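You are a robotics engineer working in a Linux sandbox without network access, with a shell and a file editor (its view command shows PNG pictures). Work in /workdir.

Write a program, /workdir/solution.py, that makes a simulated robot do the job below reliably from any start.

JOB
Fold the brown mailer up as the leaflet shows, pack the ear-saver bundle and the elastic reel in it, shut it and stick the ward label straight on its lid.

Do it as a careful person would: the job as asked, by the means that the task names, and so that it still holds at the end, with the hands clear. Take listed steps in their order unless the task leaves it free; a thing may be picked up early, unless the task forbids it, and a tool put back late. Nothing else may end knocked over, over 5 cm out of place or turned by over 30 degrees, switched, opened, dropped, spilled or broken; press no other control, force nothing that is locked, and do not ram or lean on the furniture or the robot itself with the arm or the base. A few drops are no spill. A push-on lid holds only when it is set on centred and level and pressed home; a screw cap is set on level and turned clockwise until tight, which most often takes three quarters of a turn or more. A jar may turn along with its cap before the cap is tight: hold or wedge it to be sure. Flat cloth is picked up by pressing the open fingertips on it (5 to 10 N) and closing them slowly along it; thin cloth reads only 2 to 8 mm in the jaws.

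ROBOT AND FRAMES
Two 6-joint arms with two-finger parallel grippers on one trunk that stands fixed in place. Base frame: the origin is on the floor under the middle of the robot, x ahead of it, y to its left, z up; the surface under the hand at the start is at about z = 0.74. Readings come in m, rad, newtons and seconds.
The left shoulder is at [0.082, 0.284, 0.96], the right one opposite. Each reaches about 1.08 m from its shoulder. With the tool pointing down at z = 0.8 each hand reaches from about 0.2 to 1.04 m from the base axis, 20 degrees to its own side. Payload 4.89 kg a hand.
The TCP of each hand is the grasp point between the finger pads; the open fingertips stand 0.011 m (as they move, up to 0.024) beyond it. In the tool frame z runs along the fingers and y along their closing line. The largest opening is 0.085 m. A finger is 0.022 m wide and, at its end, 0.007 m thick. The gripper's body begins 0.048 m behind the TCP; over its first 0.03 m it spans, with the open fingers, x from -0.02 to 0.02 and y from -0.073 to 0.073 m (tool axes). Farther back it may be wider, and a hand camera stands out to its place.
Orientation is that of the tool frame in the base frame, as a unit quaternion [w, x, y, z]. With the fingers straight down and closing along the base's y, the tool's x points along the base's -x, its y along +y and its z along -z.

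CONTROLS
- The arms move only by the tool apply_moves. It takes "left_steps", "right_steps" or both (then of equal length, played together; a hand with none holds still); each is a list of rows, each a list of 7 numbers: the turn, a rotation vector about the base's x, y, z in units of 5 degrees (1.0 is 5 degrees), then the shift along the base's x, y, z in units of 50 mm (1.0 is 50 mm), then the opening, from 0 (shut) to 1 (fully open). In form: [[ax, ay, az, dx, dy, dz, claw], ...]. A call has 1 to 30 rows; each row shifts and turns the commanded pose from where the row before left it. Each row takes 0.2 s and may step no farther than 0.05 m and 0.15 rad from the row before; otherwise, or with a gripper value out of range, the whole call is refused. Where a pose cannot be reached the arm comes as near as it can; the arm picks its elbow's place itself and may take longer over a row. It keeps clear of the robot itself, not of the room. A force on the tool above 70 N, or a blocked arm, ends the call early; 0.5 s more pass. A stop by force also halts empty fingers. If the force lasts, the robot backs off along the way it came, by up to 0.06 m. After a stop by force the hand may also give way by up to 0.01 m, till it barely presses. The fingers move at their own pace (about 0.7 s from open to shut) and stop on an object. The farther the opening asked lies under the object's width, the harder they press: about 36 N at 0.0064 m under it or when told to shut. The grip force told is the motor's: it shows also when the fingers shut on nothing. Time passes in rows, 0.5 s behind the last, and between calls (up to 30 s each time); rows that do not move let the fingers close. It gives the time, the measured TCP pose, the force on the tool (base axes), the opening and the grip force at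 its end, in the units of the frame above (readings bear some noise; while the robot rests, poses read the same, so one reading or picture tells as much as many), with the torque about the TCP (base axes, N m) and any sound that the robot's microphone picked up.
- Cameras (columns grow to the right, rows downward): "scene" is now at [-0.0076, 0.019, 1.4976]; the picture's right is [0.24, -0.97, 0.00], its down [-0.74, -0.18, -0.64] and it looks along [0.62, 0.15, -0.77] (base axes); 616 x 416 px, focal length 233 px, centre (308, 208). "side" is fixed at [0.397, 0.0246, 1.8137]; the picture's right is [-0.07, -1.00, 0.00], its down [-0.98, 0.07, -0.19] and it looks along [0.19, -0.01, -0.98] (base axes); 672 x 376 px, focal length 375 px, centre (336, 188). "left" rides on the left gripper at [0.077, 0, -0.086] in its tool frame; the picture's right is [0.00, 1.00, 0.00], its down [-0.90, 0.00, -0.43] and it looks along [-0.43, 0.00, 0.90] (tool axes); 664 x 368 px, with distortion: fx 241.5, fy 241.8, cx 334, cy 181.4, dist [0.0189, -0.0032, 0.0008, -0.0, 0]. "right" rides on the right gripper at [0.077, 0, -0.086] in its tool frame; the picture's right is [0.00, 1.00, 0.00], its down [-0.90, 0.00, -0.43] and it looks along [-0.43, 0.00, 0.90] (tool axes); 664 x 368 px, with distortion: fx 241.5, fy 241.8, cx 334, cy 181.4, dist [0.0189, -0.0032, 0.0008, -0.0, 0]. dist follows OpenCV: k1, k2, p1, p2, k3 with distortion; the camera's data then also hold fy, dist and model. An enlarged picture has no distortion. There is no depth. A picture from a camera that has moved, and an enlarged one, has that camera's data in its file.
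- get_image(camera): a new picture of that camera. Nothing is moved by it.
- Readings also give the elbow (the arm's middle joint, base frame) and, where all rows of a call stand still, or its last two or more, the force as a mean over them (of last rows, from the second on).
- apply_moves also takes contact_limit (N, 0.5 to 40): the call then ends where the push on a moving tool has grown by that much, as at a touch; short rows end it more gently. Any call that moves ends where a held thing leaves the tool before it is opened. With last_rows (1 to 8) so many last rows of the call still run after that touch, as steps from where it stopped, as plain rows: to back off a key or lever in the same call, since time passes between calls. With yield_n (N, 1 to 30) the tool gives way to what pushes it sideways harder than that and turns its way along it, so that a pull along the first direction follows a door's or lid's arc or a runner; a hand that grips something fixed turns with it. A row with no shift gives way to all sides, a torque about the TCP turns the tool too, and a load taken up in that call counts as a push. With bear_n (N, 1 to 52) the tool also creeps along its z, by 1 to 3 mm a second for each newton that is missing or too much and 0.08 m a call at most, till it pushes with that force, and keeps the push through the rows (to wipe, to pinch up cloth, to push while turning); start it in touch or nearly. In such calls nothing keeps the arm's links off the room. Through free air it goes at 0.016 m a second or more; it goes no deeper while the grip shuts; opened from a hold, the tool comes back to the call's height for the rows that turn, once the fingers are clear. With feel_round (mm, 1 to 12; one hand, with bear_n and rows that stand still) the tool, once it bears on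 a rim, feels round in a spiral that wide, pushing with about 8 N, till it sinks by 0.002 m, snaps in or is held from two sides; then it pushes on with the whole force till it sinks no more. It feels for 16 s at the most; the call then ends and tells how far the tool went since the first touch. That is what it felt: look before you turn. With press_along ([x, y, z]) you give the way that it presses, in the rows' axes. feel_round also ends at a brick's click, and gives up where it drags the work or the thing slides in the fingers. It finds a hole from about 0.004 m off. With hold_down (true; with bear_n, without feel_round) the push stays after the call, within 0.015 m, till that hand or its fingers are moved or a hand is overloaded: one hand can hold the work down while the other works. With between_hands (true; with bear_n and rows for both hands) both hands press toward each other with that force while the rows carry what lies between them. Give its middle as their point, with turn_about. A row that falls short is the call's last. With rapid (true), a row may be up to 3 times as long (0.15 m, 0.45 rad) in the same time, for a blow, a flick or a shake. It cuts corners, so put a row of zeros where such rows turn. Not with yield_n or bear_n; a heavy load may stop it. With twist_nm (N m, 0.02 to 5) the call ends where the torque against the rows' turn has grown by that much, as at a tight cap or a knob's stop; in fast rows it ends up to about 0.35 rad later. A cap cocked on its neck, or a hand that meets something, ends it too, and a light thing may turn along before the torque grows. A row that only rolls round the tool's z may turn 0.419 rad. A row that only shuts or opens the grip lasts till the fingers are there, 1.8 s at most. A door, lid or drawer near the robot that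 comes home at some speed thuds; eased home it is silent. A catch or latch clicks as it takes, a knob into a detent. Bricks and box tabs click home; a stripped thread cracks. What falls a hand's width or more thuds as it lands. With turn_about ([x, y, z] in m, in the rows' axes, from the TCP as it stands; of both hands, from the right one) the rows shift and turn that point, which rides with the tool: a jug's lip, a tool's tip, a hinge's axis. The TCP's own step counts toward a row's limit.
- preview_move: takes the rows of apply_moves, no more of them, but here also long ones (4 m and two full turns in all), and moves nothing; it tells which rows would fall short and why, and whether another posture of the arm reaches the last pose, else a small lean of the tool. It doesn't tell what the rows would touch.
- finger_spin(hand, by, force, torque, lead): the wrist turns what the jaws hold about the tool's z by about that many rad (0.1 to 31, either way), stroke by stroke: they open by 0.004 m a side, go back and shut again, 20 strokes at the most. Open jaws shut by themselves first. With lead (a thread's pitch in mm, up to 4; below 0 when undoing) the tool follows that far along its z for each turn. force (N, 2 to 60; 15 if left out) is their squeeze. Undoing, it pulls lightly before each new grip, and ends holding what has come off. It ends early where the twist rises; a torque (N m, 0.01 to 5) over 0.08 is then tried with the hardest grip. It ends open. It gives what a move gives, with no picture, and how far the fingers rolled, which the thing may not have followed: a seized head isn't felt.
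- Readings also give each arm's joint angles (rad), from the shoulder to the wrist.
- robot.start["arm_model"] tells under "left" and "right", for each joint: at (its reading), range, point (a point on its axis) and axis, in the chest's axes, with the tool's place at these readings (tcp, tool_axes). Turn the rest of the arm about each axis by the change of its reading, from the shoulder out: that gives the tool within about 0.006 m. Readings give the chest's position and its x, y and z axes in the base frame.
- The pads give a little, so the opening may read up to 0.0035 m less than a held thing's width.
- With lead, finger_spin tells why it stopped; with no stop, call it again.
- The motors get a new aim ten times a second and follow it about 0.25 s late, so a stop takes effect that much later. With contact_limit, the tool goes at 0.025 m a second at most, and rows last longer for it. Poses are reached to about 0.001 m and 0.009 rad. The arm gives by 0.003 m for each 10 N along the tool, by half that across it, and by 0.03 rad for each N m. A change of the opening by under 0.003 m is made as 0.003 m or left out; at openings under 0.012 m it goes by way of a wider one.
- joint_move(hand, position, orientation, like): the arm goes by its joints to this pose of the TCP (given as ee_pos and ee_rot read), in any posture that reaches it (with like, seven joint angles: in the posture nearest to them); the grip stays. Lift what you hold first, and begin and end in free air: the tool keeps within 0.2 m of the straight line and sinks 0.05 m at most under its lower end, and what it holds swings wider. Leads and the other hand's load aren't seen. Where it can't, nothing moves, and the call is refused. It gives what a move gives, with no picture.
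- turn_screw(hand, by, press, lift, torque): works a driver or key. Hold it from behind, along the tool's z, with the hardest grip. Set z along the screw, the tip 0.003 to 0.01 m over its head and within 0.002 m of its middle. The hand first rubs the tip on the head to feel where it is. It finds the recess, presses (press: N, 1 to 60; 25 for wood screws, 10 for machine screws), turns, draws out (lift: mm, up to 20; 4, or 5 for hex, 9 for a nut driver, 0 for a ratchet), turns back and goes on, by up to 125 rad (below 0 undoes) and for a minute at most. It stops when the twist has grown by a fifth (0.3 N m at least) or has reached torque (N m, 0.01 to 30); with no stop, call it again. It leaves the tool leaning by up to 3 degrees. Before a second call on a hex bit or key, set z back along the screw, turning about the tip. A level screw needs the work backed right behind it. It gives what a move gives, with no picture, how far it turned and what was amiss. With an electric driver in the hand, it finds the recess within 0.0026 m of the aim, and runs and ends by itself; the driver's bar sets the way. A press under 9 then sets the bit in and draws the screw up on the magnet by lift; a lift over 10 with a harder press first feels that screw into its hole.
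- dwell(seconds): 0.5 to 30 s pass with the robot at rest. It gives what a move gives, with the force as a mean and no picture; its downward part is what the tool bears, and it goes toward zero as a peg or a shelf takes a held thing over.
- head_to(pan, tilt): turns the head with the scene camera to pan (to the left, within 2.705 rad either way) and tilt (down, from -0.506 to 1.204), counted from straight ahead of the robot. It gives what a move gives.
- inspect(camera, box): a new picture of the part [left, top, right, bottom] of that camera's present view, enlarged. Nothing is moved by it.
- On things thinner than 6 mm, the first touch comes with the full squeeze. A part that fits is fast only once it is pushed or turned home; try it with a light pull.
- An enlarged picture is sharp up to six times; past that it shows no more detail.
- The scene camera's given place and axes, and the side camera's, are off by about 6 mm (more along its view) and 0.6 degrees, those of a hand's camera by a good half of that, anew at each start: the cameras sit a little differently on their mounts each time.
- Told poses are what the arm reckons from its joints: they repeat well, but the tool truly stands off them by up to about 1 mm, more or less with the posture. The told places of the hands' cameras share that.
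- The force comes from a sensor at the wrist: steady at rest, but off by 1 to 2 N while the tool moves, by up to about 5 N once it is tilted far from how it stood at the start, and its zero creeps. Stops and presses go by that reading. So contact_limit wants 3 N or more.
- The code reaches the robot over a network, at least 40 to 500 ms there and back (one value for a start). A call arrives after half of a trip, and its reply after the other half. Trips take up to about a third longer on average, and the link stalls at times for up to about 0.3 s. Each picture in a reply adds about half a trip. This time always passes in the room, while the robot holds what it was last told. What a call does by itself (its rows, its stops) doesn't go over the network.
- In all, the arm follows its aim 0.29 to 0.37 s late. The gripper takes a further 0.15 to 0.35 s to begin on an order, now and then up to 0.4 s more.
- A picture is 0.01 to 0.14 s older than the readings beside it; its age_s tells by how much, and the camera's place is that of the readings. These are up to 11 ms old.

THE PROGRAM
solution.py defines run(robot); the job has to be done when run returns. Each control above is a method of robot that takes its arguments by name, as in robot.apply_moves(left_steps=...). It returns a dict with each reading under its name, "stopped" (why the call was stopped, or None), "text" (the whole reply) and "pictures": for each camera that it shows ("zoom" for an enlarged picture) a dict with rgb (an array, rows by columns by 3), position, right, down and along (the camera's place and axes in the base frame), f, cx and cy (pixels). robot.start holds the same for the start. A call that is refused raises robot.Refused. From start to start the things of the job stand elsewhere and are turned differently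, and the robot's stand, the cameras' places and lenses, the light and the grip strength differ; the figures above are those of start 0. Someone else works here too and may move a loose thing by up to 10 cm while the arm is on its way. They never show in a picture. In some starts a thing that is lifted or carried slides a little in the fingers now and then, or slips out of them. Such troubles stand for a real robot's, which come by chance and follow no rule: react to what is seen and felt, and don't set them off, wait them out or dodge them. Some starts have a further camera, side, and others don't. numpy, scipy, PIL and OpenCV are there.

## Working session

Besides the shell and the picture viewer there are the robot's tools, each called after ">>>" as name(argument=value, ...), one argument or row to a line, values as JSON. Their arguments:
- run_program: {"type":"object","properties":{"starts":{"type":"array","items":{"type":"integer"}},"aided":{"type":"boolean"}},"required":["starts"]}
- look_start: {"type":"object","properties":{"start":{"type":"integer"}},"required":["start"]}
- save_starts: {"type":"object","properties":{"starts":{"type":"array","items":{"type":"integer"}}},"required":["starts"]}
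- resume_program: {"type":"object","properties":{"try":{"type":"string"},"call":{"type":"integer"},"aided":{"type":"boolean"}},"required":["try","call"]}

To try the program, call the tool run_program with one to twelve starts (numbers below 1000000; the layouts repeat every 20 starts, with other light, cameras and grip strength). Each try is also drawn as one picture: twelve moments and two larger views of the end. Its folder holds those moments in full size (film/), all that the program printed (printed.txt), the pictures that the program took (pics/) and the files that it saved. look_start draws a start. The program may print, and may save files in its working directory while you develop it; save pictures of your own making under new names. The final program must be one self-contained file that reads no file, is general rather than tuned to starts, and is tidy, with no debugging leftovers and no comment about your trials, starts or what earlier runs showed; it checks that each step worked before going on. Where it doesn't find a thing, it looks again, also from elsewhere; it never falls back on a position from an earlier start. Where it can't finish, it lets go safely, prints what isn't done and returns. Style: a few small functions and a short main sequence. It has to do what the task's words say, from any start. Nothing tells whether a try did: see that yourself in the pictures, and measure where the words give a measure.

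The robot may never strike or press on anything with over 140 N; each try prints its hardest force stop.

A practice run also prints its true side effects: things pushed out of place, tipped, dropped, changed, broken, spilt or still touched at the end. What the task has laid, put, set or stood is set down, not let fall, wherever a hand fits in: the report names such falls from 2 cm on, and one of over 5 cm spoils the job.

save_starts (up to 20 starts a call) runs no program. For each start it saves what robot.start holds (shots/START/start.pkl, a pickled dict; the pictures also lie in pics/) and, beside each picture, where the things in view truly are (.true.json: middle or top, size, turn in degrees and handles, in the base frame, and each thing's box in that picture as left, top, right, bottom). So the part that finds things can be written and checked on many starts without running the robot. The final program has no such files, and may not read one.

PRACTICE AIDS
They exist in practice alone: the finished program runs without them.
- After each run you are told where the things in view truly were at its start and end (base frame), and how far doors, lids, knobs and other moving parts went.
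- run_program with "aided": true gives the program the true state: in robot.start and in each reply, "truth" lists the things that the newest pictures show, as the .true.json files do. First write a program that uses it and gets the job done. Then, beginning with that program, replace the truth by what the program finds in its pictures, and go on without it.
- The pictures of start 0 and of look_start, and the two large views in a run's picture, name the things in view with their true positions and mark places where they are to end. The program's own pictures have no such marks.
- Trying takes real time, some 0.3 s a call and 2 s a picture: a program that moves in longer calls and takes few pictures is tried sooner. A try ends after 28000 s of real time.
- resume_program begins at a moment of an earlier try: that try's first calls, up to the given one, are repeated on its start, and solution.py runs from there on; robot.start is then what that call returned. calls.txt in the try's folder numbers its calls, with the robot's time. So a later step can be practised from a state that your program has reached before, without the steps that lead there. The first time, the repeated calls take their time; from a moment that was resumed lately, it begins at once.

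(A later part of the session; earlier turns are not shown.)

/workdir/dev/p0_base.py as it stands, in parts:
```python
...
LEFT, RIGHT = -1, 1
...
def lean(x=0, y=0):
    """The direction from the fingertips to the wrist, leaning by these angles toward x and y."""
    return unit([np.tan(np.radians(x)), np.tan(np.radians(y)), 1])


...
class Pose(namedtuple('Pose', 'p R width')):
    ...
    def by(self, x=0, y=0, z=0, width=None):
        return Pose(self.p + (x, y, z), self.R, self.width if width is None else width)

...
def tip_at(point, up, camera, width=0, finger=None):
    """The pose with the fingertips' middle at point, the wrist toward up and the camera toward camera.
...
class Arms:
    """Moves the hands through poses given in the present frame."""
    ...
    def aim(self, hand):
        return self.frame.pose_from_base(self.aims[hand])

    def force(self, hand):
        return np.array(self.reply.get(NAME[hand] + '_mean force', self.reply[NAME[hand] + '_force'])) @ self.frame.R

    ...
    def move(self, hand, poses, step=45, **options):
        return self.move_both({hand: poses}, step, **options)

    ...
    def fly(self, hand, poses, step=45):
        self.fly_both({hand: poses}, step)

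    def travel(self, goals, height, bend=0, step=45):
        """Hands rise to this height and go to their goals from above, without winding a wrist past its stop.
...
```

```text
truly, parts that move: brown mailer lid turns from 90 (shut) to 0 (open) degrees: -0 at the start, -1.2 to 91.5 on the way, 91.5 at the end; brown mailer back wall turns from 90 (shut) to 0 (open) degrees: -0 at the start, -0.1 to 157.5 on the way, 90.9 at the end; brown mailer right lid wing turns from 90 (shut) to 0 (open) degrees: 0 at the start, 0 to 172 on the way, 103.2 at the end; brown mailer right back ear turns from 90 (shut) to 0 (open) degrees: 0 at the start, -63.4 to 156.6 on the way, 89.5 at the end; brown mailer tuck flap turns from 90 (shut) to 0 (open) degrees: -0 at the start, -0 to 112.2 on the way, 88.1 at the end; brown mailer left lid wing turns from 90 (shut) to 0 (open) degrees: 0 at the start, 0 to 172 on the way, 103.2 at the end; brown mailer left back ear turns from 90 (shut) to 0 (open) degrees: 0 at the start, -62.9 to 152.7 on the way, 89.5 at the end; brown mailer left inner wall turns from 90 (shut) to 0 (open) degrees: 0 at the start, 0 to 98.6 on the way, 86.9 at the end

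start 1033: the program ran to its end; ended at 1315 s after 439 calls; force stops 4, the hardest at 70 N; side effects: none; picture: runs/075_start1033/film.png
truly, at the start (base frame, m): brown mailer middle [0.359, -0.42, 0.741], turned -101.0 degrees; ear-saver bundle middle [0.278, -0.131, 0.749], turned 75.0 degrees; brown mailer inside top [0.363, -0.421, 0.743], turned -101.0 degrees; elastic reel middle [0.436, -0.109, 0.749], turned -175.0 degrees; ward label middle [0.363, -0.816, 0.815], turned -101.0 degrees; brown mailer right back ear middle [0.421, -0.559, 0.741], turned to 0.0 degrees (shut 90.0, open 0.0); brown mailer right lid wing middle [0.509, -0.566, 0.741], turned to 0.0 degrees (shut 90.0, open 0.0); brown mailer back wall middle [0.445, -0.436, 0.741], turned to -0.0 degrees (shut 90.0, open 0.0); brown mailer lid middle [0.53, -0.452, 0.741], turned to -0.0 degrees (shut 90.0, open 0.0); brown mailer right outer wall middle [0.334, -0.553, 0.741], turned to -0.0 degrees (shut 90.0, open 0.0); brown mailer right wall top middle [0.327, -0.587, 0.741], turned to 0.0 degrees (shut 90.0, open 0.0); brown mailer tuck flap middle [0.612, -0.468, 0.741], turned to -0.0 degrees (shut 90.0, open 0.0); brown mailer right inner wall middle [0.321, -0.62, 0.741], turned to 0.0 degrees (shut 90.0, open 0.0); brown mailer left lid wing middle [0.552, -0.339, 0.741], turned to 0.0 degrees (shut 90.0, open 0.0); brown mailer right front ear middle [0.25, -0.527, 0.741], turned to -0.0 degrees (shut 90.0, open 0.0); brown mailer left back ear middle [0.467, -0.313, 0.741], turned to 0.0 degrees (shut 90.0, open 0.0)
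truly, at the end (base frame, m): ward label middle [0.556, -0.161, 0.804], turned -110.0 degrees; brown mailer left wall top middle [0.6, -0.047, 0.805], turned to 90.2 degrees (shut 90.0, open 0.0); brown mailer right wall top middle [0.534, -0.236, 0.804], turned to 93.4 degrees (shut 90.0, open 0.0); brown mailer left outer wall middle [0.601, -0.043, 0.773], turned to 89.6 degrees (shut 90.0, open 0.0); brown mailer right outer wall middle [0.533, -0.239, 0.773], turned to 89.6 degrees (shut 90.0, open 0.0); brown mailer left lid wing middle [0.596, -0.06, 0.78], turned to 103.2 degrees (shut 90.0, open 0.0); brown mailer left inner wall middle [0.599, -0.05, 0.773], turned to 89.1 degrees (shut 90.0, open 0.0); brown mailer right lid wing middle [0.539, -0.223, 0.78], turned to 103.2 degrees (shut 90.0, open 0.0); brown mailer right inner wall middle [0.535, -0.232, 0.773], turned to 86.0 degrees (shut 90.0, open 0.0); brown mailer lid middle [0.567, -0.141, 0.802], turned to 91.5 degrees (shut 90.0, open 0.0); brown mailer front wall middle [0.513, -0.122, 0.773], turned to 89.3 degrees (shut 90.0, open 0.0); brown mailer tuck flap middle [0.516, -0.123, 0.772], turned to 88.1 degrees (shut 90.0, open 0.0); brown mailer back wall middle [0.62, -0.16, 0.773], turned to 90.9 degrees (shut 90.0, open 0.0); small stock carton middle [0.83, -0.11, 0.785], turned -90.0 degrees; leaflet middle [0.784, -0.489, 0.873], turned -89.0 degrees
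truly, parts that move: brown mailer right back ear turns from 90 (shut) to 0 (open) degrees: 0 at the start, -63.1 to 163.1 on the way, 89.5 at the end; brown mailer right lid wing turns from 90 (shut) to 0 (open) degrees: 0 at the start, 0 to 172 on the way, 103.2 at the end; brown mailer back wall turns from 90 (shut) to 0 (open) degrees: -0 at the start, -0.1 to 157.4 on the way, 90.9 at the end; brown mailer lid turns from 90 (shut) to 0 (open) degrees: -0 at the start, -1.5 to 91.5 on the way, 91.5 at the end; brown mailer right outer wall turns from 90 (shut) to 0 (open) degrees: -0 at the start, -0.1 to 90.4 on the way, 89.6 at the end; brown mailer right wall top turns from 90 (shut) to 0 (open) degrees: 0 at the start, -1 to 98.4 on the way, 93.4 at the end; brown mailer tuck flap turns from 90 (shut) to 0 (open) degrees: -0 at the start, -0 to 110.6 on the way, 88.1 at the end; brown mailer right inner wall turns from 90 (shut) to 0 (open) degrees: 0 at the start, 0 to 97.6 on the way, 86 at the end

start 1051: the program ran to its end; ended at 915 s after 338 calls; force stops 0; side effects: none; picture: runs/075_start1051/film.png
truly, at the start (base frame, m): brown mailer middle [0.409, -0.354, 0.741], turned -150.0 degrees; ear-saver bundle middle [0.382, -0.084, 0.749], turned -46.0 degrees; brown mailer inside top [0.411, -0.357, 0.743], turned -150.0 degrees; elastic reel middle [0.52, -0.038, 0.749], turned -13.0 degrees; ward label middle [0.295, -0.737, 0.815], turned -57.0 degrees; brown mailer right lid wing middle [0.396, -0.563, 0.741], turned to 0.0 degrees (shut 90.0, open 0.0); label feeder middle [0.335, -0.711, 0.777], turned -57.0 degrees; brown mailer lid middle [0.496, -0.505, 0.741], turned to -0.0 degrees (shut 90.0, open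 0.0); brown mailer tuck flap middle [0.537, -0.577, 0.741], turned to -0.0 degrees (shut 90.0, open 0.0); brown mailer right back ear middle [0.344, -0.491, 0.741], turned to 0.0 degrees (shut 90.0, open 0.0); brown mailer left front ear middle [0.475, -0.217, 0.741], turned to -0.0 degrees (shut 90.0, open 0.0); brown mailer back wall middle [0.453, -0.43, 0.741], turned to -0.0 degrees (shut 90.0, open 0.0); brown mailer right outer wall middle [0.292, -0.421, 0.741], turned to -0.0 degrees (shut 90.0, open 0.0); brown mailer right wall top middle [0.262, -0.438, 0.741], turned to -0.0 degrees (shut 90.0, open 0.0); brown mailer left wall top middle [0.557, -0.27, 0.741], turned to 0.0 degrees (shut 90.0, open 0.0); brown mailer left inner wall middle [0.586, -0.252, 0.741], turned to 0.0 degrees (shut 90.0, open 0.0)
truly, at the end (base frame, m): ward label middle [0.443, -0.094, 0.804], turned -106.0 degrees; brown mailer left wall top middle [0.479, 0.02, 0.804], turned to 92.2 degrees (shut 90.0, open 0.0); brown mailer right wall top middle [0.425, -0.173, 0.804], turned to 93.3 degrees (shut 90.0, open 0.0); brown mailer left outer wall middle [0.48, 0.023, 0.773], turned to 89.6 degrees (shut 90.0, open 0.0); brown mailer right outer wall middle [0.424, -0.176, 0.773], turned to 89.6 degrees (shut 90.0, open 0.0); brown mailer left lid wing middle [0.477, 0.007, 0.78], turned to 103.2 degrees (shut 90.0, open 0.0); brown mailer left inner wall middle [0.478, 0.016, 0.773], turned to 87.2 degrees (shut 90.0, open 0.0); brown mailer right lid wing middle [0.429, -0.16, 0.78], turned to 103.2 degrees (shut 90.0, open 0.0); brown mailer right inner wall middle [0.426, -0.169, 0.773], turned to 86.0 degrees (shut 90.0, open 0.0); brown mailer lid middle [0.452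, -0.077, 0.802], turned to 91.5 degrees (shut 90.0, open 0.0); brown mailer front wall middle [0.397, -0.061, 0.773], turned to 89.4 degrees (shut 90.0, open 0.0); brown mailer back wall middle [0.506, -0.092, 0.773], turned to 90.9 degrees (shut 90.0, open 0.0)
truly, parts that move: brown mailer right lid wing turns from 90 (shut) to 0 (open) degrees: 0 at the start, 0 to 172 on the way, 103.2 at the end; brown mailer lid turns from 90 (shut) to 0 (open) degrees: -0 at the start, -1.6 to 91.5 on the way, 91.5 at the end; brown mailer tuck flap turns from 90 (shut) to 0 (open) degrees: -0 at the start, -0 to 114.4 on the way, 88.1 at the end; brown mailer right back ear turns from 90 (shut) to 0 (open) degrees: 0 at the start, -62.6 to 155.3 on the way, 89.5 at the end; brown mailer left front ear turns from 90 (shut) to 0 (open) degrees: -0 at the start, -1.1 to 155.5 on the way, 89.5 at the end; brown mailer back wall turns from 90 (shut) to 0 (open) degrees: -0 at the start, -0.1 to 157.6 on the way, 90.9 at the end; brown mailer right outer wall turns from 90 (shut) to 0 (open) degrees: -0 at the start, -0 to 90.4 on the way, 89.6 at the end; brown mailer right wall top turns from 90 (shut) to 0 (open) degrees: -0 at the start, -0 to 98.5 on the way, 93.3 at the end

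start 1040: the program ran to its end; ended at 1075 s after 422 calls; force stops 0; side effects: none; picture: runs/075_start1040/film.png
truly, at the start (base frame, m): brown mailer middle [0.655, 0.12, 0.741], turned 78.0 degrees; ear-saver bundle middle [0.432, 0.421, 0.749], turned 24.0 degrees; brown mailer inside top [0.652, 0.12, 0.743], turned 78.0 degrees; elastic reel middle [0.528, 0.384, 0.749], turned -62.0 degrees; ward label middle [0.84, -0.185, 0.815], turned -45.0 degrees; brown mailer left back ear middle [0.544, 0.016, 0.741], turned to 0.0 degrees (shut 90.0, open 0.0); brown mailer left wall top middle [0.619, -0.046, 0.741], turned to 0.0 degrees (shut 90.0, open 0.0); brown mailer right lid wing middle [0.509, 0.269, 0.741], turned to 0.0 degrees (shut 90.0, open 0.0); brown mailer left outer wall middle [0.627, -0.012, 0.741], turned to -0.0 degrees (shut 90.0, open 0.0); brown mailer left inner wall middle [0.612, -0.08, 0.741], turned to 0.0 degrees (shut 90.0, open 0.0); brown mailer left lid wing middle [0.46, 0.044, 0.741], turned to 0.0 degrees (shut 90.0, open 0.0); brown mailer left front ear middle [0.714, -0.021, 0.741], turned to -0.0 degrees (shut 90.0, open 0.0); brown mailer right back ear middle [0.597, 0.26, 0.741], turned to 0.0 degrees (shut 90.0, open 0.0); brown mailer back wall middle [0.569, 0.138, 0.741], turned to -0.0 degrees (shut 90.0, open 0.0); brown mailer lid middle [0.485, 0.157, 0.741], turned to -0.0 degrees (shut 90.0, open 0.0); brown mailer tuck flap middle [0.404, 0.174, 0.741], turned to -0.0 degrees (shut 90.0, open 0.0)
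truly, at the end (base frame, m): ward label middle [0.613, -0.058, 0.804], turned -78.0 degrees; brown mailer left wall top middle [0.592, 0.059, 0.804], turned to 91.5 degrees (shut 90.0, open 0.0); brown mailer right wall top middle [0.635, -0.136, 0.804], turned to 93.4 degrees (shut 90.0, open 0.0); brown mailer left outer wall middle [0.591, 0.063, 0.773], turned to 89.6 degrees (shut 90.0, open 0.0); brown mailer right outer wall middle [0.636, -0.14, 0.773], turned to 89.6 degrees (shut 90.0, open 0.0); brown mailer left lid wing middle [0.596, 0.046, 0.78], turned to 103.2 degrees (shut 90.0, open 0.0); brown mailer left inner wall middle [0.593, 0.056, 0.773], turned to 87.9 degrees (shut 90.0, open 0.0); brown mailer right lid wing middle [0.633, -0.123, 0.78], turned to 103.2 degrees (shut 90.0, open 0.0); brown mailer right inner wall middle [0.634, -0.133, 0.773], turned to 85.9 degrees (shut 90.0, open 0.0); brown mailer lid middle [0.614, -0.038, 0.802], turned to 91.5 degrees (shut 90.0, open 0.0); brown mailer front wall middle [0.558, -0.051, 0.773], turned to 89.4 degrees (shut 90.0, open 0.0); brown mailer back wall middle [0.668, -0.027, 0.773], turned to 90.9 degrees (shut 90.0, open 0.0); label feeder middle [0.871, -0.15, 0.777], turned -48.0 degrees
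truly, parts that move: brown mailer left back ear turns from 90 (shut) to 0 (open) degrees: 0 at the start, -62.7 to 138.3 on the way, 89.5 at the end; brown mailer left wall top turns from 90 (shut) to 0 (open) degrees: 0 at the start, 0 to 98.8 on the way, 91.5 at the end; brown mailer right lid wing turns from 90 (shut) to 0 (open) degrees: 0 at the start, 0 to 172 on the way, 103.2 at the end; brown mailer left outer wall turns from 90 (shut) to 0 (open) degrees: -0 at the start, -4.1 to 90.4 on the way, 89.6 at the end; brown mailer left inner wall turns from 90 (shut) to 0 (open) degrees: 0 at the start, -1.6 to 108.7 on the way, 87.9 at the end; brown mailer left lid wing turns from 90 (shut) to 0 (open) degrees: 0 at the start, -9.6 to 172 on the way, 103.2 at the end; brown mailer left front ear turns from 90 (shut) to 0 (open) degrees: -0 at the start, -0.2 to 151.5 on the way, 89.5 at the end; brown mailer right back ear turns from 90 (shut) to 0 (open) degrees: 0 at the start, -62.3 to 152.8 on the way, 89.5 at the end

start 1042: the program ran to its end; ended at 842 s after 310 calls; force stops 0; side effects: none; picture: runs/075_start1042/film.png
truly, at the start (base frame, m): brown mailer middle [0.617, -0.036, 0.741], turned 25.0 degrees; ear-saver bundle middle [0.781, 0.238, 0.749], turned 101.0 degrees; brown mailer inside top [0.616, -0.032, 0.743], turned 25.0 degrees; elastic reel middle [0.634, 0.296, 0.749], turned -39.0 degrees; ward label middle [0.732, -0.345, 0.815], turned -116.0 degrees; brown mailer left front ear middle [0.54, -0.167, 0.741], turned to -0.0 degrees (shut 90.0, open 0.0); label feeder middle [0.776, -0.366, 0.777], turned -116.0 degrees; brown mailer front wall middle [0.654, -0.116, 0.741], turned to 0.0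 degrees (shut 90.0, open 0.0); brown mailer right lid wing middle [0.649, 0.171, 0.741], turned to 0.0 degrees (shut 90.0, open 0.0); brown mailer left outer wall middle [0.495, -0.092, 0.741], turned to -0.0 degrees (shut 90.0, open 0.0); brown mailer left wall top middle [0.463, -0.107, 0.741], turned to -0.0 degrees (shut 90.0, open 0.0); brown mailer tuck flap middle [0.51, 0.198, 0.741], turned to -0.0 degrees (shut 90.0, open 0.0); brown mailer left inner wall middle [0.432, -0.121, 0.741], turned to -0.0 degrees (shut 90.0, open 0.0); brown mailer right front ear middle [0.767, -0.063, 0.741], turned to -0.0 degrees (shut 90.0, open 0.0); brown mailer right back ear middle [0.695, 0.095, 0.741], turned to 0.0 degrees (shut 90.0, open 0.0); brown mailer lid middle [0.545, 0.123, 0.741], turned to -0.0 degrees (shut 90.0, open 0.0)
truly, at the end (base frame, m): ward label middle [0.536, -0.038, 0.804], turned -83.0 degrees; brown mailer left wall top middle [0.529, 0.081, 0.804], turned to 91.8 degrees (shut 90.0, open 0.0); brown mailer right wall top middle [0.552, -0.118, 0.804], turned to 93.4 degrees (shut 90.0, open 0.0); brown mailer left outer wall middle [0.528, 0.085, 0.773], turned to 89.6 degrees (shut 90.0, open 0.0); brown mailer right outer wall middle [0.552, -0.121, 0.773], turned to 89.6 degrees (shut 90.0, open 0.0); brown mailer left lid wing middle [0.531, 0.068, 0.78], turned to 103.2 degrees (shut 90.0, open 0.0); brown mailer left inner wall middle [0.529, 0.078, 0.773], turned to 87.6 degrees (shut 90.0, open 0.0); brown mailer right lid wing middle [0.551, -0.104, 0.78], turned to 103.2 degrees (shut 90.0, open 0.0); brown mailer right inner wall middle [0.551, -0.114, 0.773], turned to 86.0 degrees (shut 90.0, open 0.0); brown mailer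 lid middle [0.541, -0.018, 0.802], turned to 91.5 degrees (shut 90.0, open 0.0); brown mailer front wall middle [0.484, -0.025, 0.773], turned to 89.4 degrees (shut 90.0, open 0.0); brown mailer back wall middle [0.596, -0.012, 0.773], turned to 90.9 degrees (shut 90.0, open 0.0); label feeder middle [0.778, -0.36, 0.777], turned -121.0 degrees
truly, parts that move: brown mailer left front ear turns from 90 (shut) to 0 (open) degrees: -0 at the start, -0.5 to 158 on the way, 89.5 at the end; brown mailer front wall turns from 90 (shut) to 0 (open) degrees: 0 at the start, 0 to 134.4 on the way, 89.4 at the end; brown mailer right lid wing turns from 90 (shut) to 0 (open) degrees: 0 at the start, 0 to 172 on the way, 103.2 at the end; brown mailer left outer wall turns from 90 (shut) to 0 (open) degrees: -0 at the start, -0 to 90.4 on the way, 89.6 at the end; brown mailer left wall top turns from 90 (shut) to 0 (open) degrees: -0 at the start, -0.1 to 98.6 on the way, 91.8 at the end; brown mailer tuck flap turns from 90 (shut) to 0 (open) degrees: -0 at the start, -0 to 111.9 on the way, 88.1 at the end; brown mailer left inner wall turns from 90 (shut) to 0 (open) degrees: -0 at the start, -0 to 109.3 on the way, 87.6 at the end; brown mailer right front ear turns from 90 (shut) to 0 (open) degrees: -0 at the start, -0.5 to 162.1 on the way, 89.5 at the end

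start 1049: the program ran to its end; ended at 898 s after 294 calls; force stops 0; side effects: none; picture: runs/075_start1049/film.png
truly, at the start (base frame, m): brown mailer middle [0.737, 0.005, 0.741], turned -57.0 degrees; ear-saver bundle middle [0.705, 0.285, 0.749], turned 14.0 degrees; brown mailer inside top [0.74, 0.008, 0.743], turned -57.0 degrees; elastic reel middle [0.579, 0.333, 0.749], turned -4.0 degrees; ward label middle [0.976, -0.243, 0.815], turned -31.0 degrees; brown mailer right front ear middle [0.733, -0.147, 0.741], turned to -0.0 degrees (shut 90.0, open 0.0); brown mailer left inner wall middle [0.626, 0.176, 0.741], turned to 0.0 degrees (shut 90.0, open 0.0); brown mailer front wall middle [0.664, -0.043, 0.741], turned to 0.0 degrees (shut 90.0, open 0.0); brown mailer left wall top middle [0.644, 0.148, 0.741], turned to 0.0 degrees (shut 90.0, open 0.0); brown mailer left outer wall middle [0.663, 0.118, 0.741], turned to -0.0 degrees (shut 90.0, open 0.0); brown mailer left back ear middle [0.741, 0.157, 0.741], turned to 0.0 degrees (shut 90.0, open 0.0); brown mailer left front ear middle [0.596, 0.063, 0.741], turned to -0.0 degrees (shut 90.0, open 0.0); brown mailer right outer wall middle [0.811, -0.108, 0.741], turned to -0.0 degrees (shut 90.0, open 0.0); brown mailer right wall top middle [0.83, -0.137, 0.741], turned to 0.0 degrees (shut 90.0, open 0.0); brown mailer left lid wing middle [0.82, 0.198, 0.741], turned to 0.0 degrees (shut 90.0, open 0.0); brown mailer right inner wall middle [0.849, -0.165, 0.741], turned to 0.0 degrees (shut 90.0, open 0.0)
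truly, at the end (base frame, m): ward label middle [0.724, -0.091, 0.804], turned -77.0 degrees; brown mailer left wall top middle [0.701, 0.029, 0.805], turned to 89.2 degrees (shut 90.0, open 0.0); brown mailer right wall top middle [0.747, -0.166, 0.804], turned to 93.9 degrees (shut 90.0, open 0.0); brown mailer left outer wall middle [0.7, 0.032, 0.773], turned to 89.6 degrees (shut 90.0, open 0.0); brown mailer right outer wall middle [0.748, -0.17, 0.773], turned to 89.6 degrees (shut 90.0, open 0.0); brown mailer left lid wing middle [0.705, 0.016, 0.78], turned to 103.2 degrees (shut 90.0, open 0.0); brown mailer left inner wall middle [0.702, 0.025, 0.774], turned to 90.1 degrees (shut 90.0, open 0.0); brown mailer right lid wing middle [0.745, -0.153, 0.78], turned to 103.2 degrees (shut 90.0, open 0.0); brown mailer right inner wall middle [0.747, -0.163, 0.773], turned to 85.5 degrees (shut 90.0, open 0.0); brown mailer lid middle [0.725, -0.069, 0.802], turned to 91.5 degrees (shut 90.0, open 0.0); brown mailer front wall middle [0.669, -0.082, 0.773], turned to 89.4 degrees (shut 90.0, open 0.0); brown mailer back wall middle [0.778, -0.056, 0.773], turned to 90.9 degrees (shut 90.0, open 0.0); label feeder middle [1.001, -0.202, 0.777], turned -31.0 degrees
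truly, parts that move: brown mailer right front ear turns from 90 (shut) to 0 (open) degrees: -0 at the start, -0.9 to 161.3 on the way, 89.5 at the end; brown mailer left inner wall turns from 90 (shut) to 0 (open) degrees: 0 at the start, 0 to 98.4 on the way, 90.1 at the end; brown mailer front wall turns from 90 (shut) to 0 (open) degrees: 0 at the start, -0.1 to 134.6 on the way, 89.4 at the end; brown mailer left wall top turns from 90 (shut) to 0 (open) degrees: 0 at the start, -0.8 to 98.1 on the way, 89.2 at the end; brown mailer left outer wall turns from 90 (shut) to 0 (open) degrees: -0 at the start, -0.1 to 90.4 on the way, 89.6 at the end; brown mailer left back ear turns from 90 (shut) to 0 (open) degrees: 0 at the start, -63.3 to 151.2 on the way, 89.5 at the end; brown mailer left front ear turns from 90 (shut) to 0 (open) degrees: -0 at the start, -0.9 to 164.5 on the way, 89.5 at the end; brown mailer right outer wall turns from 90 (shut) to 0 (open) degrees: -0 at the start, -0 to 90.4 on the way, 89.6 at the end
```

```bash
cd /workdir; dev/lq 75 | cut -c1-200 | grep -v " find \| meas "; for d in runs/075*; do grep -h "inbox" $d/log.txt | awk '{printf "%s%s%s%s ", $3,$4,$5,$6}'; echo; done | cut -c1-120
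```

```text
075_start1003 |0:7 
  #21 carried bundle [559 1 0] 
  #35 carried reel [653 -42 150] d d d  [366 -193 270] -1 Lroom12,Larm11,Rnear4 |1:112  [393 -313 268] 1 c2 c2 |2:197  [392 -311 268] {'bundle': -1,'reel': -1} |3:234  [516 -92 245] (-1,(1,-1,24)) |4:
  #289 label [2.9 3.9 1.0] 
  #301 label [-2.9 2.8 0.9] 
  #323 label [0.4 -0.8 0.4] |5:324
075_start1006 |0:7 d 
  #31 carried reel [696 -92 60] d  [456 -273 259] -1 sup11 |1:88  [463 -280 264] -1 c2 c2 |2:171  [464 -285 263] {'bundle': -1,'reel': -1} |3:208  [511 -186 241] (1,(1,1,45)) |4:261 
  #263 label [-2.2 3.6 -1.1] 
  #273 label [-0.4 3.8 -0.2] 
  #295 label [1.6 -1.0 -0.7] |5:296
075_start1011
075_start1012 |0:7 d d 
  #41 carried bundle [631 -50 150] 
  #55 carried reel [372 -21 0] d  [423 -278 259] -1 Larm2 |1:112  [452 -338 257] 1 c2 c2 |2:196  [454 -335 257] {'bundle': -1,'reel': -1} |3:233  [538 -121 242] (-1,(1,-1,24)) |4:286 
  #288 label [2.3 3.5 0.9] 
  #300 label [-2.3 3.1 0.2] 
  #322 label [0.6 -1.6 -0.1] |5:323
075_start1013 |0:7 
  #18 carried bundle [533 -48 0] 
  #32 carried reel [651 -87 150] 
  #46 carried bundle [544 -54 0] d 
  #71 carried bundle [546 -557 30] 
  #336 label [2.9 3.7 1.2] 
  #348 label [-3.9 2.8 3.1] 
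  #370 label [0.2 0.3 -0.5] |5:371
075_start1031 |0:7 
  #22 carried bundle [562 -663 210] 
  #36 carried reel [420 -639 30] d d d d  [415 -77 271] 1 Rnear10 
  #91 STOP in row 8 (right hand): the force on the tool passed its limit at 70 
  #93 NOTE let go: an arm did not get there: stopped in row 8 (right hand): the force on the tool passed its limit at 70 N (the readings are from after the stop); the commanded pose is now the measure
  #310 label [-1.3 3.2 -0.7] 
  #323 label [0.8 3.5 -0.5] 
  #345 label [1.1 0.1 -1.0] |5:346
075_start1033 |0:7 
  #21 carried bundle [636 -93 150] 
  #36 carried reel [434 -652 0] d d 
  #71 carried bundle [594 -454 210] d d d d  [433 -136 262] 1 Rnear-5 
  #126 STOP in row 7 (right hand): the force on the tool passed its limit at 70 
  #128 NOTE let go: an arm did not get there: stopped in row 7 (right hand): the force on the tool passed its limit at 70 N (the readings are from after the stop); the commanded pose is now the measur
  #135 STOP in row 8 (right hand): the force on the tool passed its limit at 70 
  #137 NOTE let go: an arm did not get there: stopped in row 8 (right hand): the force on the tool passed its limit at 70 N (the readings are from after the stop); the commanded pose is now the measur
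  #144 STOP in row 8 (right hand): the force on the tool passed its limit at 70 
  #146 NOTE let go: an arm did not get there: stopped in row 8 (right hand): the force on the tool passed its limit at 70 N (the readings are from after the stop); the commanded pose is now the measur
  #176 STOP in row 7 (right hand): the force on the tool passed its limit at 70 
  #178 NOTE let go: an arm did not get there: stopped in row 7 (right hand): the force on the tool passed its limit at 70 N (the readings are from after the stop); the commanded pose is now the measur
  #404 label [1.6 3.6 1.2] 
  #416 label [-3.7 1.1 0.1] 
  #438 label [1.7 0.5 -1.0] |5:439
075_start1040 |0:7 d 
  #143 fold_ears lbe=70 lfe=73 rbe=-34 err[-12.8 5.6 -1.4] 
  #177 NOTE let go: no click 
  #194 fold_ears lbe=66 lfe=78 low=2 rbe=-28 err[-44.6 3.6 0.7] tilt1 c2 c2 |2:266  [624 -37 -77] {'bundle': -1,'reel': -1} |3:313  [624 -36 -77] (-1,(1,1,24)) 
  #339 NOTE let go: the tuck flap has slipped |4:384 
  #388 label [-2.2 3.5 -1.4] 
  #399 label [5.1 6.0 -6.4] 
  #421 label [1.0 0.2 -0.2] |5:422
075_start1042 |0:7 d 
  #276 label [-1.7 2.8 -0.9] 
  #287 label [3.8 7.2 -7.1] 
  #309 label [0.6 -1.1 -0.0] |5:310
075_start1049 |0:7 d d d  [670 13 238] -1 |1:84  [706 -65 287] -1 Rroom12 c2 c2 |2:168  [721 -70 285] {'bundle': -1,'reel': -1} |3:215  [720 -70 285] (1,(1,1,24)) Rfar15 |4:258 
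  #260 label [-0.7 2.8 -0.3] 
  #271 label [-0.9 3.7 -2.7] 
  #293 label [1.1 -0.2 -0.3] |5:294
075_start1051 |0:7 
  #21 carried bundle [639 -41 150] 
  #35 carried reel [278 -16 30] d d d  [403 -211 258] -1 Rnear12 |1:112  [489 -64 270] -1 c2 c2 |2:198  [468 -68 270] {'bundle': 1,'reel': -1} |3:246  [449 -74 254] (-1,(1,1,35)) |4:299 
  #302 label [-1.0 3.5 -0.7] 
  #315 label [0.7 4.6 -0.5] 
  #337 label [0.5 0.3 -0.4] |5:338
bundle[-0-26-180]err[2.4 reel[1210]err[1.0 
bundle[-3-26-181]err[1.4 reel[1190]err[1.0 

bundle[-1-27-181]err[1.1 reel[0200]err[0.1 
bundle[1-26-180]err[-0.2 reel[1210]err[0.8 
bundle[1-26-180]err[-1.4 reel[-0190]err[-0.3 
bundle[2-23-178]err[0.1 reel[0200]err[0.4 
bundle[-2-26179]err[0.2 reel[1210]err[1.0 
bundle[-0-29180]err[0.9 reel[1200]err[1.0 
bundle[1-29-181]err[3.0 reel[2210]err[1.3 
bundle[-0-26-180]err[3.8 reel[1200]err[1.6 
```

```bash
cd /workdir/dev; cat p0_base.py > ../solution.py; cat >> ../solution.py <<'E'
def run(robot):
    arms=Arms(robot); h=RIGHT; cam=-Y
    arms.fly(LEFT,[tip_at((400,300,300),Z,-X,85)])
    A,B=np.array([280,-125,0.]),np.array([296,-125,0.])
    arms.travel({h:tip_at(A+(0,0,30),Z,cam)},200)
    variants=dict(base=(0,0,-1.5,0,4),firm=(0,0,-4,0,4),fwd=(4,0,-1.1,0,4),back=(-4,0,-1.1,0,4),side=(0,4,-0.8,0,4),w4=(0,0,-1.5,4,4),slow=(0,0,-1.5,0,1.5),high=(0,0,.5,0,4))
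    res={k:[] for k in variants}
    for rep in range(2):
        for k,(lx,ly,z,w,step) in variants.items():
            at=lambda p,dz=0: tip_at(p+(0,0,z+dz),lean(lx,ly),cam,w)
            for i in range(4):
                arms.fly(h,[arms.aim(h).by(z=8),at(A,8)]+[at(A,8)]*3*(i==0))
                try: arms.move(h,[at(A),at(A,0.01),at(B)],step); res[k].append('%.0f/%.0f'%tuple(arms.force(h)[::2]))
                except Failed: res[k].append('X')
    for k in res: print(k,*res[k])
E
python -m py_compile ../solution.py
```

```text
(no output)
```

>>> run_program(
  starts=[1011],
  aided=true,
)

```text
start 1011: the program ran to its end; ended at 260 s after 130 calls; force stops 39, the hardest at 70 N; side effects: none; picture: runs/076_start1011/film.png
truly, at the start (base frame, m): brown mailer middle [0.409, -0.354, 0.741], turned -150.0 degrees; ear-saver bundle middle [0.382, -0.084, 0.749], turned -46.0 degrees; brown mailer inside top [0.411, -0.357, 0.743], turned -150.0 degrees; elastic reel middle [0.52, -0.038, 0.749], turned -13.0 degrees; ward label middle [0.295, -0.737, 0.815], turned -57.0 degrees; brown mailer tuck flap middle [0.537, -0.577, 0.741], turned to -0.0 degrees (shut 90.0, open 0.0); label feeder middle [0.335, -0.711, 0.777], turned -57.0 degrees; brown mailer right lid wing middle [0.396, -0.563, 0.741], turned to 0.0 degrees (shut 90.0, open 0.0); brown mailer lid middle [0.496, -0.505, 0.741], turned to -0.0 degrees (shut 90.0, open 0.0); brown mailer right back ear middle [0.344, -0.491, 0.741], turned to 0.0 degrees (shut 90.0, open 0.0); brown mailer back wall middle [0.453, -0.43, 0.741], turned to -0.0 degrees (shut 90.0, open 0.0); brown mailer left lid wing middle [0.596, -0.448, 0.741], turned to 0.0 degrees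 (shut 90.0, open 0.0); brown mailer left front ear middle [0.475, -0.217, 0.741], turned to -0.0 degrees (shut 90.0, open 0.0); brown mailer left back ear middle [0.561, -0.367, 0.741], turned to 0.0 degrees (shut 90.0, open 0.0); brown mailer right outer wall middle [0.292, -0.421, 0.741], turned to -0.0 degrees (shut 90.0, open 0.0); brown mailer left wall top middle [0.557, -0.27, 0.741], turned to 0.0 degrees (shut 90.0, open 0.0)
truly, at the end (base frame, m): brown mailer middle [0.409, -0.354, 0.741], turned -150.0 degrees; ear-saver bundle middle [0.382, -0.084, 0.749], turned -46.0 degrees; brown mailer inside top [0.411, -0.357, 0.743], turned -150.0 degrees; elastic reel middle [0.52, -0.038, 0.749], turned -13.0 degrees; ward label middle [0.295, -0.737, 0.815], turned -57.0 degrees; brown mailer front wall middle [0.366, -0.278, 0.741], turned to 0.0 degrees (shut 90.0, open 0.0); brown mailer left front ear middle [0.475, -0.217, 0.741], turned to -0.0 degrees (shut 90.0, open 0.0); brown mailer right front ear middle [0.258, -0.341, 0.741], turned to -0.0 degrees (shut 90.0, open 0.0); brown mailer left outer wall middle [0.526, -0.287, 0.741], turned to -0.0 degrees (shut 90.0, open 0.0); brown mailer right outer wall middle [0.292, -0.421, 0.741], turned to -0.0 degrees (shut 90.0, open 0.0); brown mailer left wall top middle [0.557, -0.27, 0.741], turned to 0.0 degrees (shut 90.0, open 0.0); brown mailer right wall top middle [0.262, -0.438, 0.741], turned to -0.0 degrees (shut 90.0, open 0.0); brown mailer left inner wall middle [0.586, -0.252, 0.741], turned to 0.0 degrees (shut 90.0, open 0.0); brown mailer right inner wall middle [0.232, -0.455, 0.741], turned to 0.0 degrees (shut 90.0, open 0.0); brown mailer back wall middle [0.453, -0.43, 0.741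], turned to -0.0 degrees (shut 90.0, open 0.0); brown mailer left back ear middle [0.561, -0.367, 0.741], turned to 0.0 degrees (shut 90.0, open 0.0)
truly, parts that move: brown mailer tuck flap turns from 90 (shut) to 0 (open) degrees: -0 at the start, -0 to -0 on the way, -0 at the end; brown mailer right lid wing turns from 90 (shut) to 0 (open) degrees: 0 at the start, 0 to 0 on the way, 0 at the end; brown mailer lid turns from 90 (shut) to 0 (open) degrees: -0 at the start, -0 to -0 on the way, -0 at the end; brown mailer right back ear turns from 90 (shut) to 0 (open) degrees: 0 at the start, 0 to 0 on the way, 0 at the end; brown mailer back wall turns from 90 (shut) to 0 (open) degrees: -0 at the start, -0 to -0 on the way, -0 at the end; brown mailer left lid wing turns from 90 (shut) to 0 (open) degrees: 0 at the start, 0 to 0 on the way, 0 at the end; brown mailer left front ear turns from 90 (shut) to 0 (open) degrees: -0 at the start, -0 to -0 on the way, -0 at the end; brown mailer left back ear turns from 90 (shut) to 0 (open) degrees: 0 at the start, 0 to 0 on the way, 0 at the end
base X X X X X X X X
firm X X X X X X X X
fwd -5/9 -4/9 -4/6 -3/6 -4/9 -1/5 -5/9 -4/8
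back -1/4 -2/3 -4/6 -3/7 -5/9 -4/4 -3/4 -2/4
side X X X X X X X X
w4 X X -2/8 X X X X X
slow X X X X X X X X
high -1/0 -1/0 -1/0 -1/-0 -0/0 -1/0 -1/0 -1/0
```

```bash
cd /workdir; ls dev; cat dev/mkf; cat dev/mkd; wc -l dev/p*.py
```

```text
bak069
bak070
ck.py
e1.py
e2.py
e3.py
e4.py
e5.py
ed.py
f1.py
f2.py
f3.py
f4.py
f5.py
f6.py
f7.py
f8.py
f9.py
f9_boxok.py
final_v1.py
fold.py
g1.py
g1b.py
g2.py
g3.py
g4.py
lay.py
lg
lib0.py
lib1.py
lint.py
lq
m1.py
mk
mkd
mkf
mkx
off.py
ov.py
p0_base.py
p1_view.py
p2_moves.py
p3_plan.py
p4_bench.py
p5_job.py
rect.py
s1.py
sheet.py
smoke.py
smoke_mock.py
sol_first_full.py
t1.py
t10.py
t11.py
t12.py
t13.py
t14.py
t15.py
t16.py
t17.py
t18.py
t19.py
t2.py
t20.py
t21.py
t22.py
t3.py
t4.py
t5.py
t6.py
t7.py
t8.py
t9.py
tr.py
truth.py
w.py
x1.py
x10.py
x11.py
x12.py
x2.py
x3.py
x4.py
x5.py
x6.py
x7.py
x8.py
x9.py
#!/bin/bash
# final build (no wrapper)
cd /workdir/dev; cat p0_base.py p1_view.py p2_moves.py p3_plan.py p4_bench.py p5_job.py > ../solution.py; python -m py_compile ../solution.py
#!/bin/bash
# dev build: all parts + wrapper; extra python lines as args
cd /workdir/dev; cat p0_base.py p1_view.py p2_moves.py p3_plan.py p4_bench.py p5_job.py w.py > ../solution.py; for l in "$@"; do echo "$l" >> ../solution.py; done; python -m py_compile ../solution.py
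  256 dev/p0_base.py
  308 dev/p1_view.py
  519 dev/p2_moves.py
  203 dev/p3_plan.py
  372 dev/p4_bench.py
  233 dev/p5_job.py
 1891 total
```

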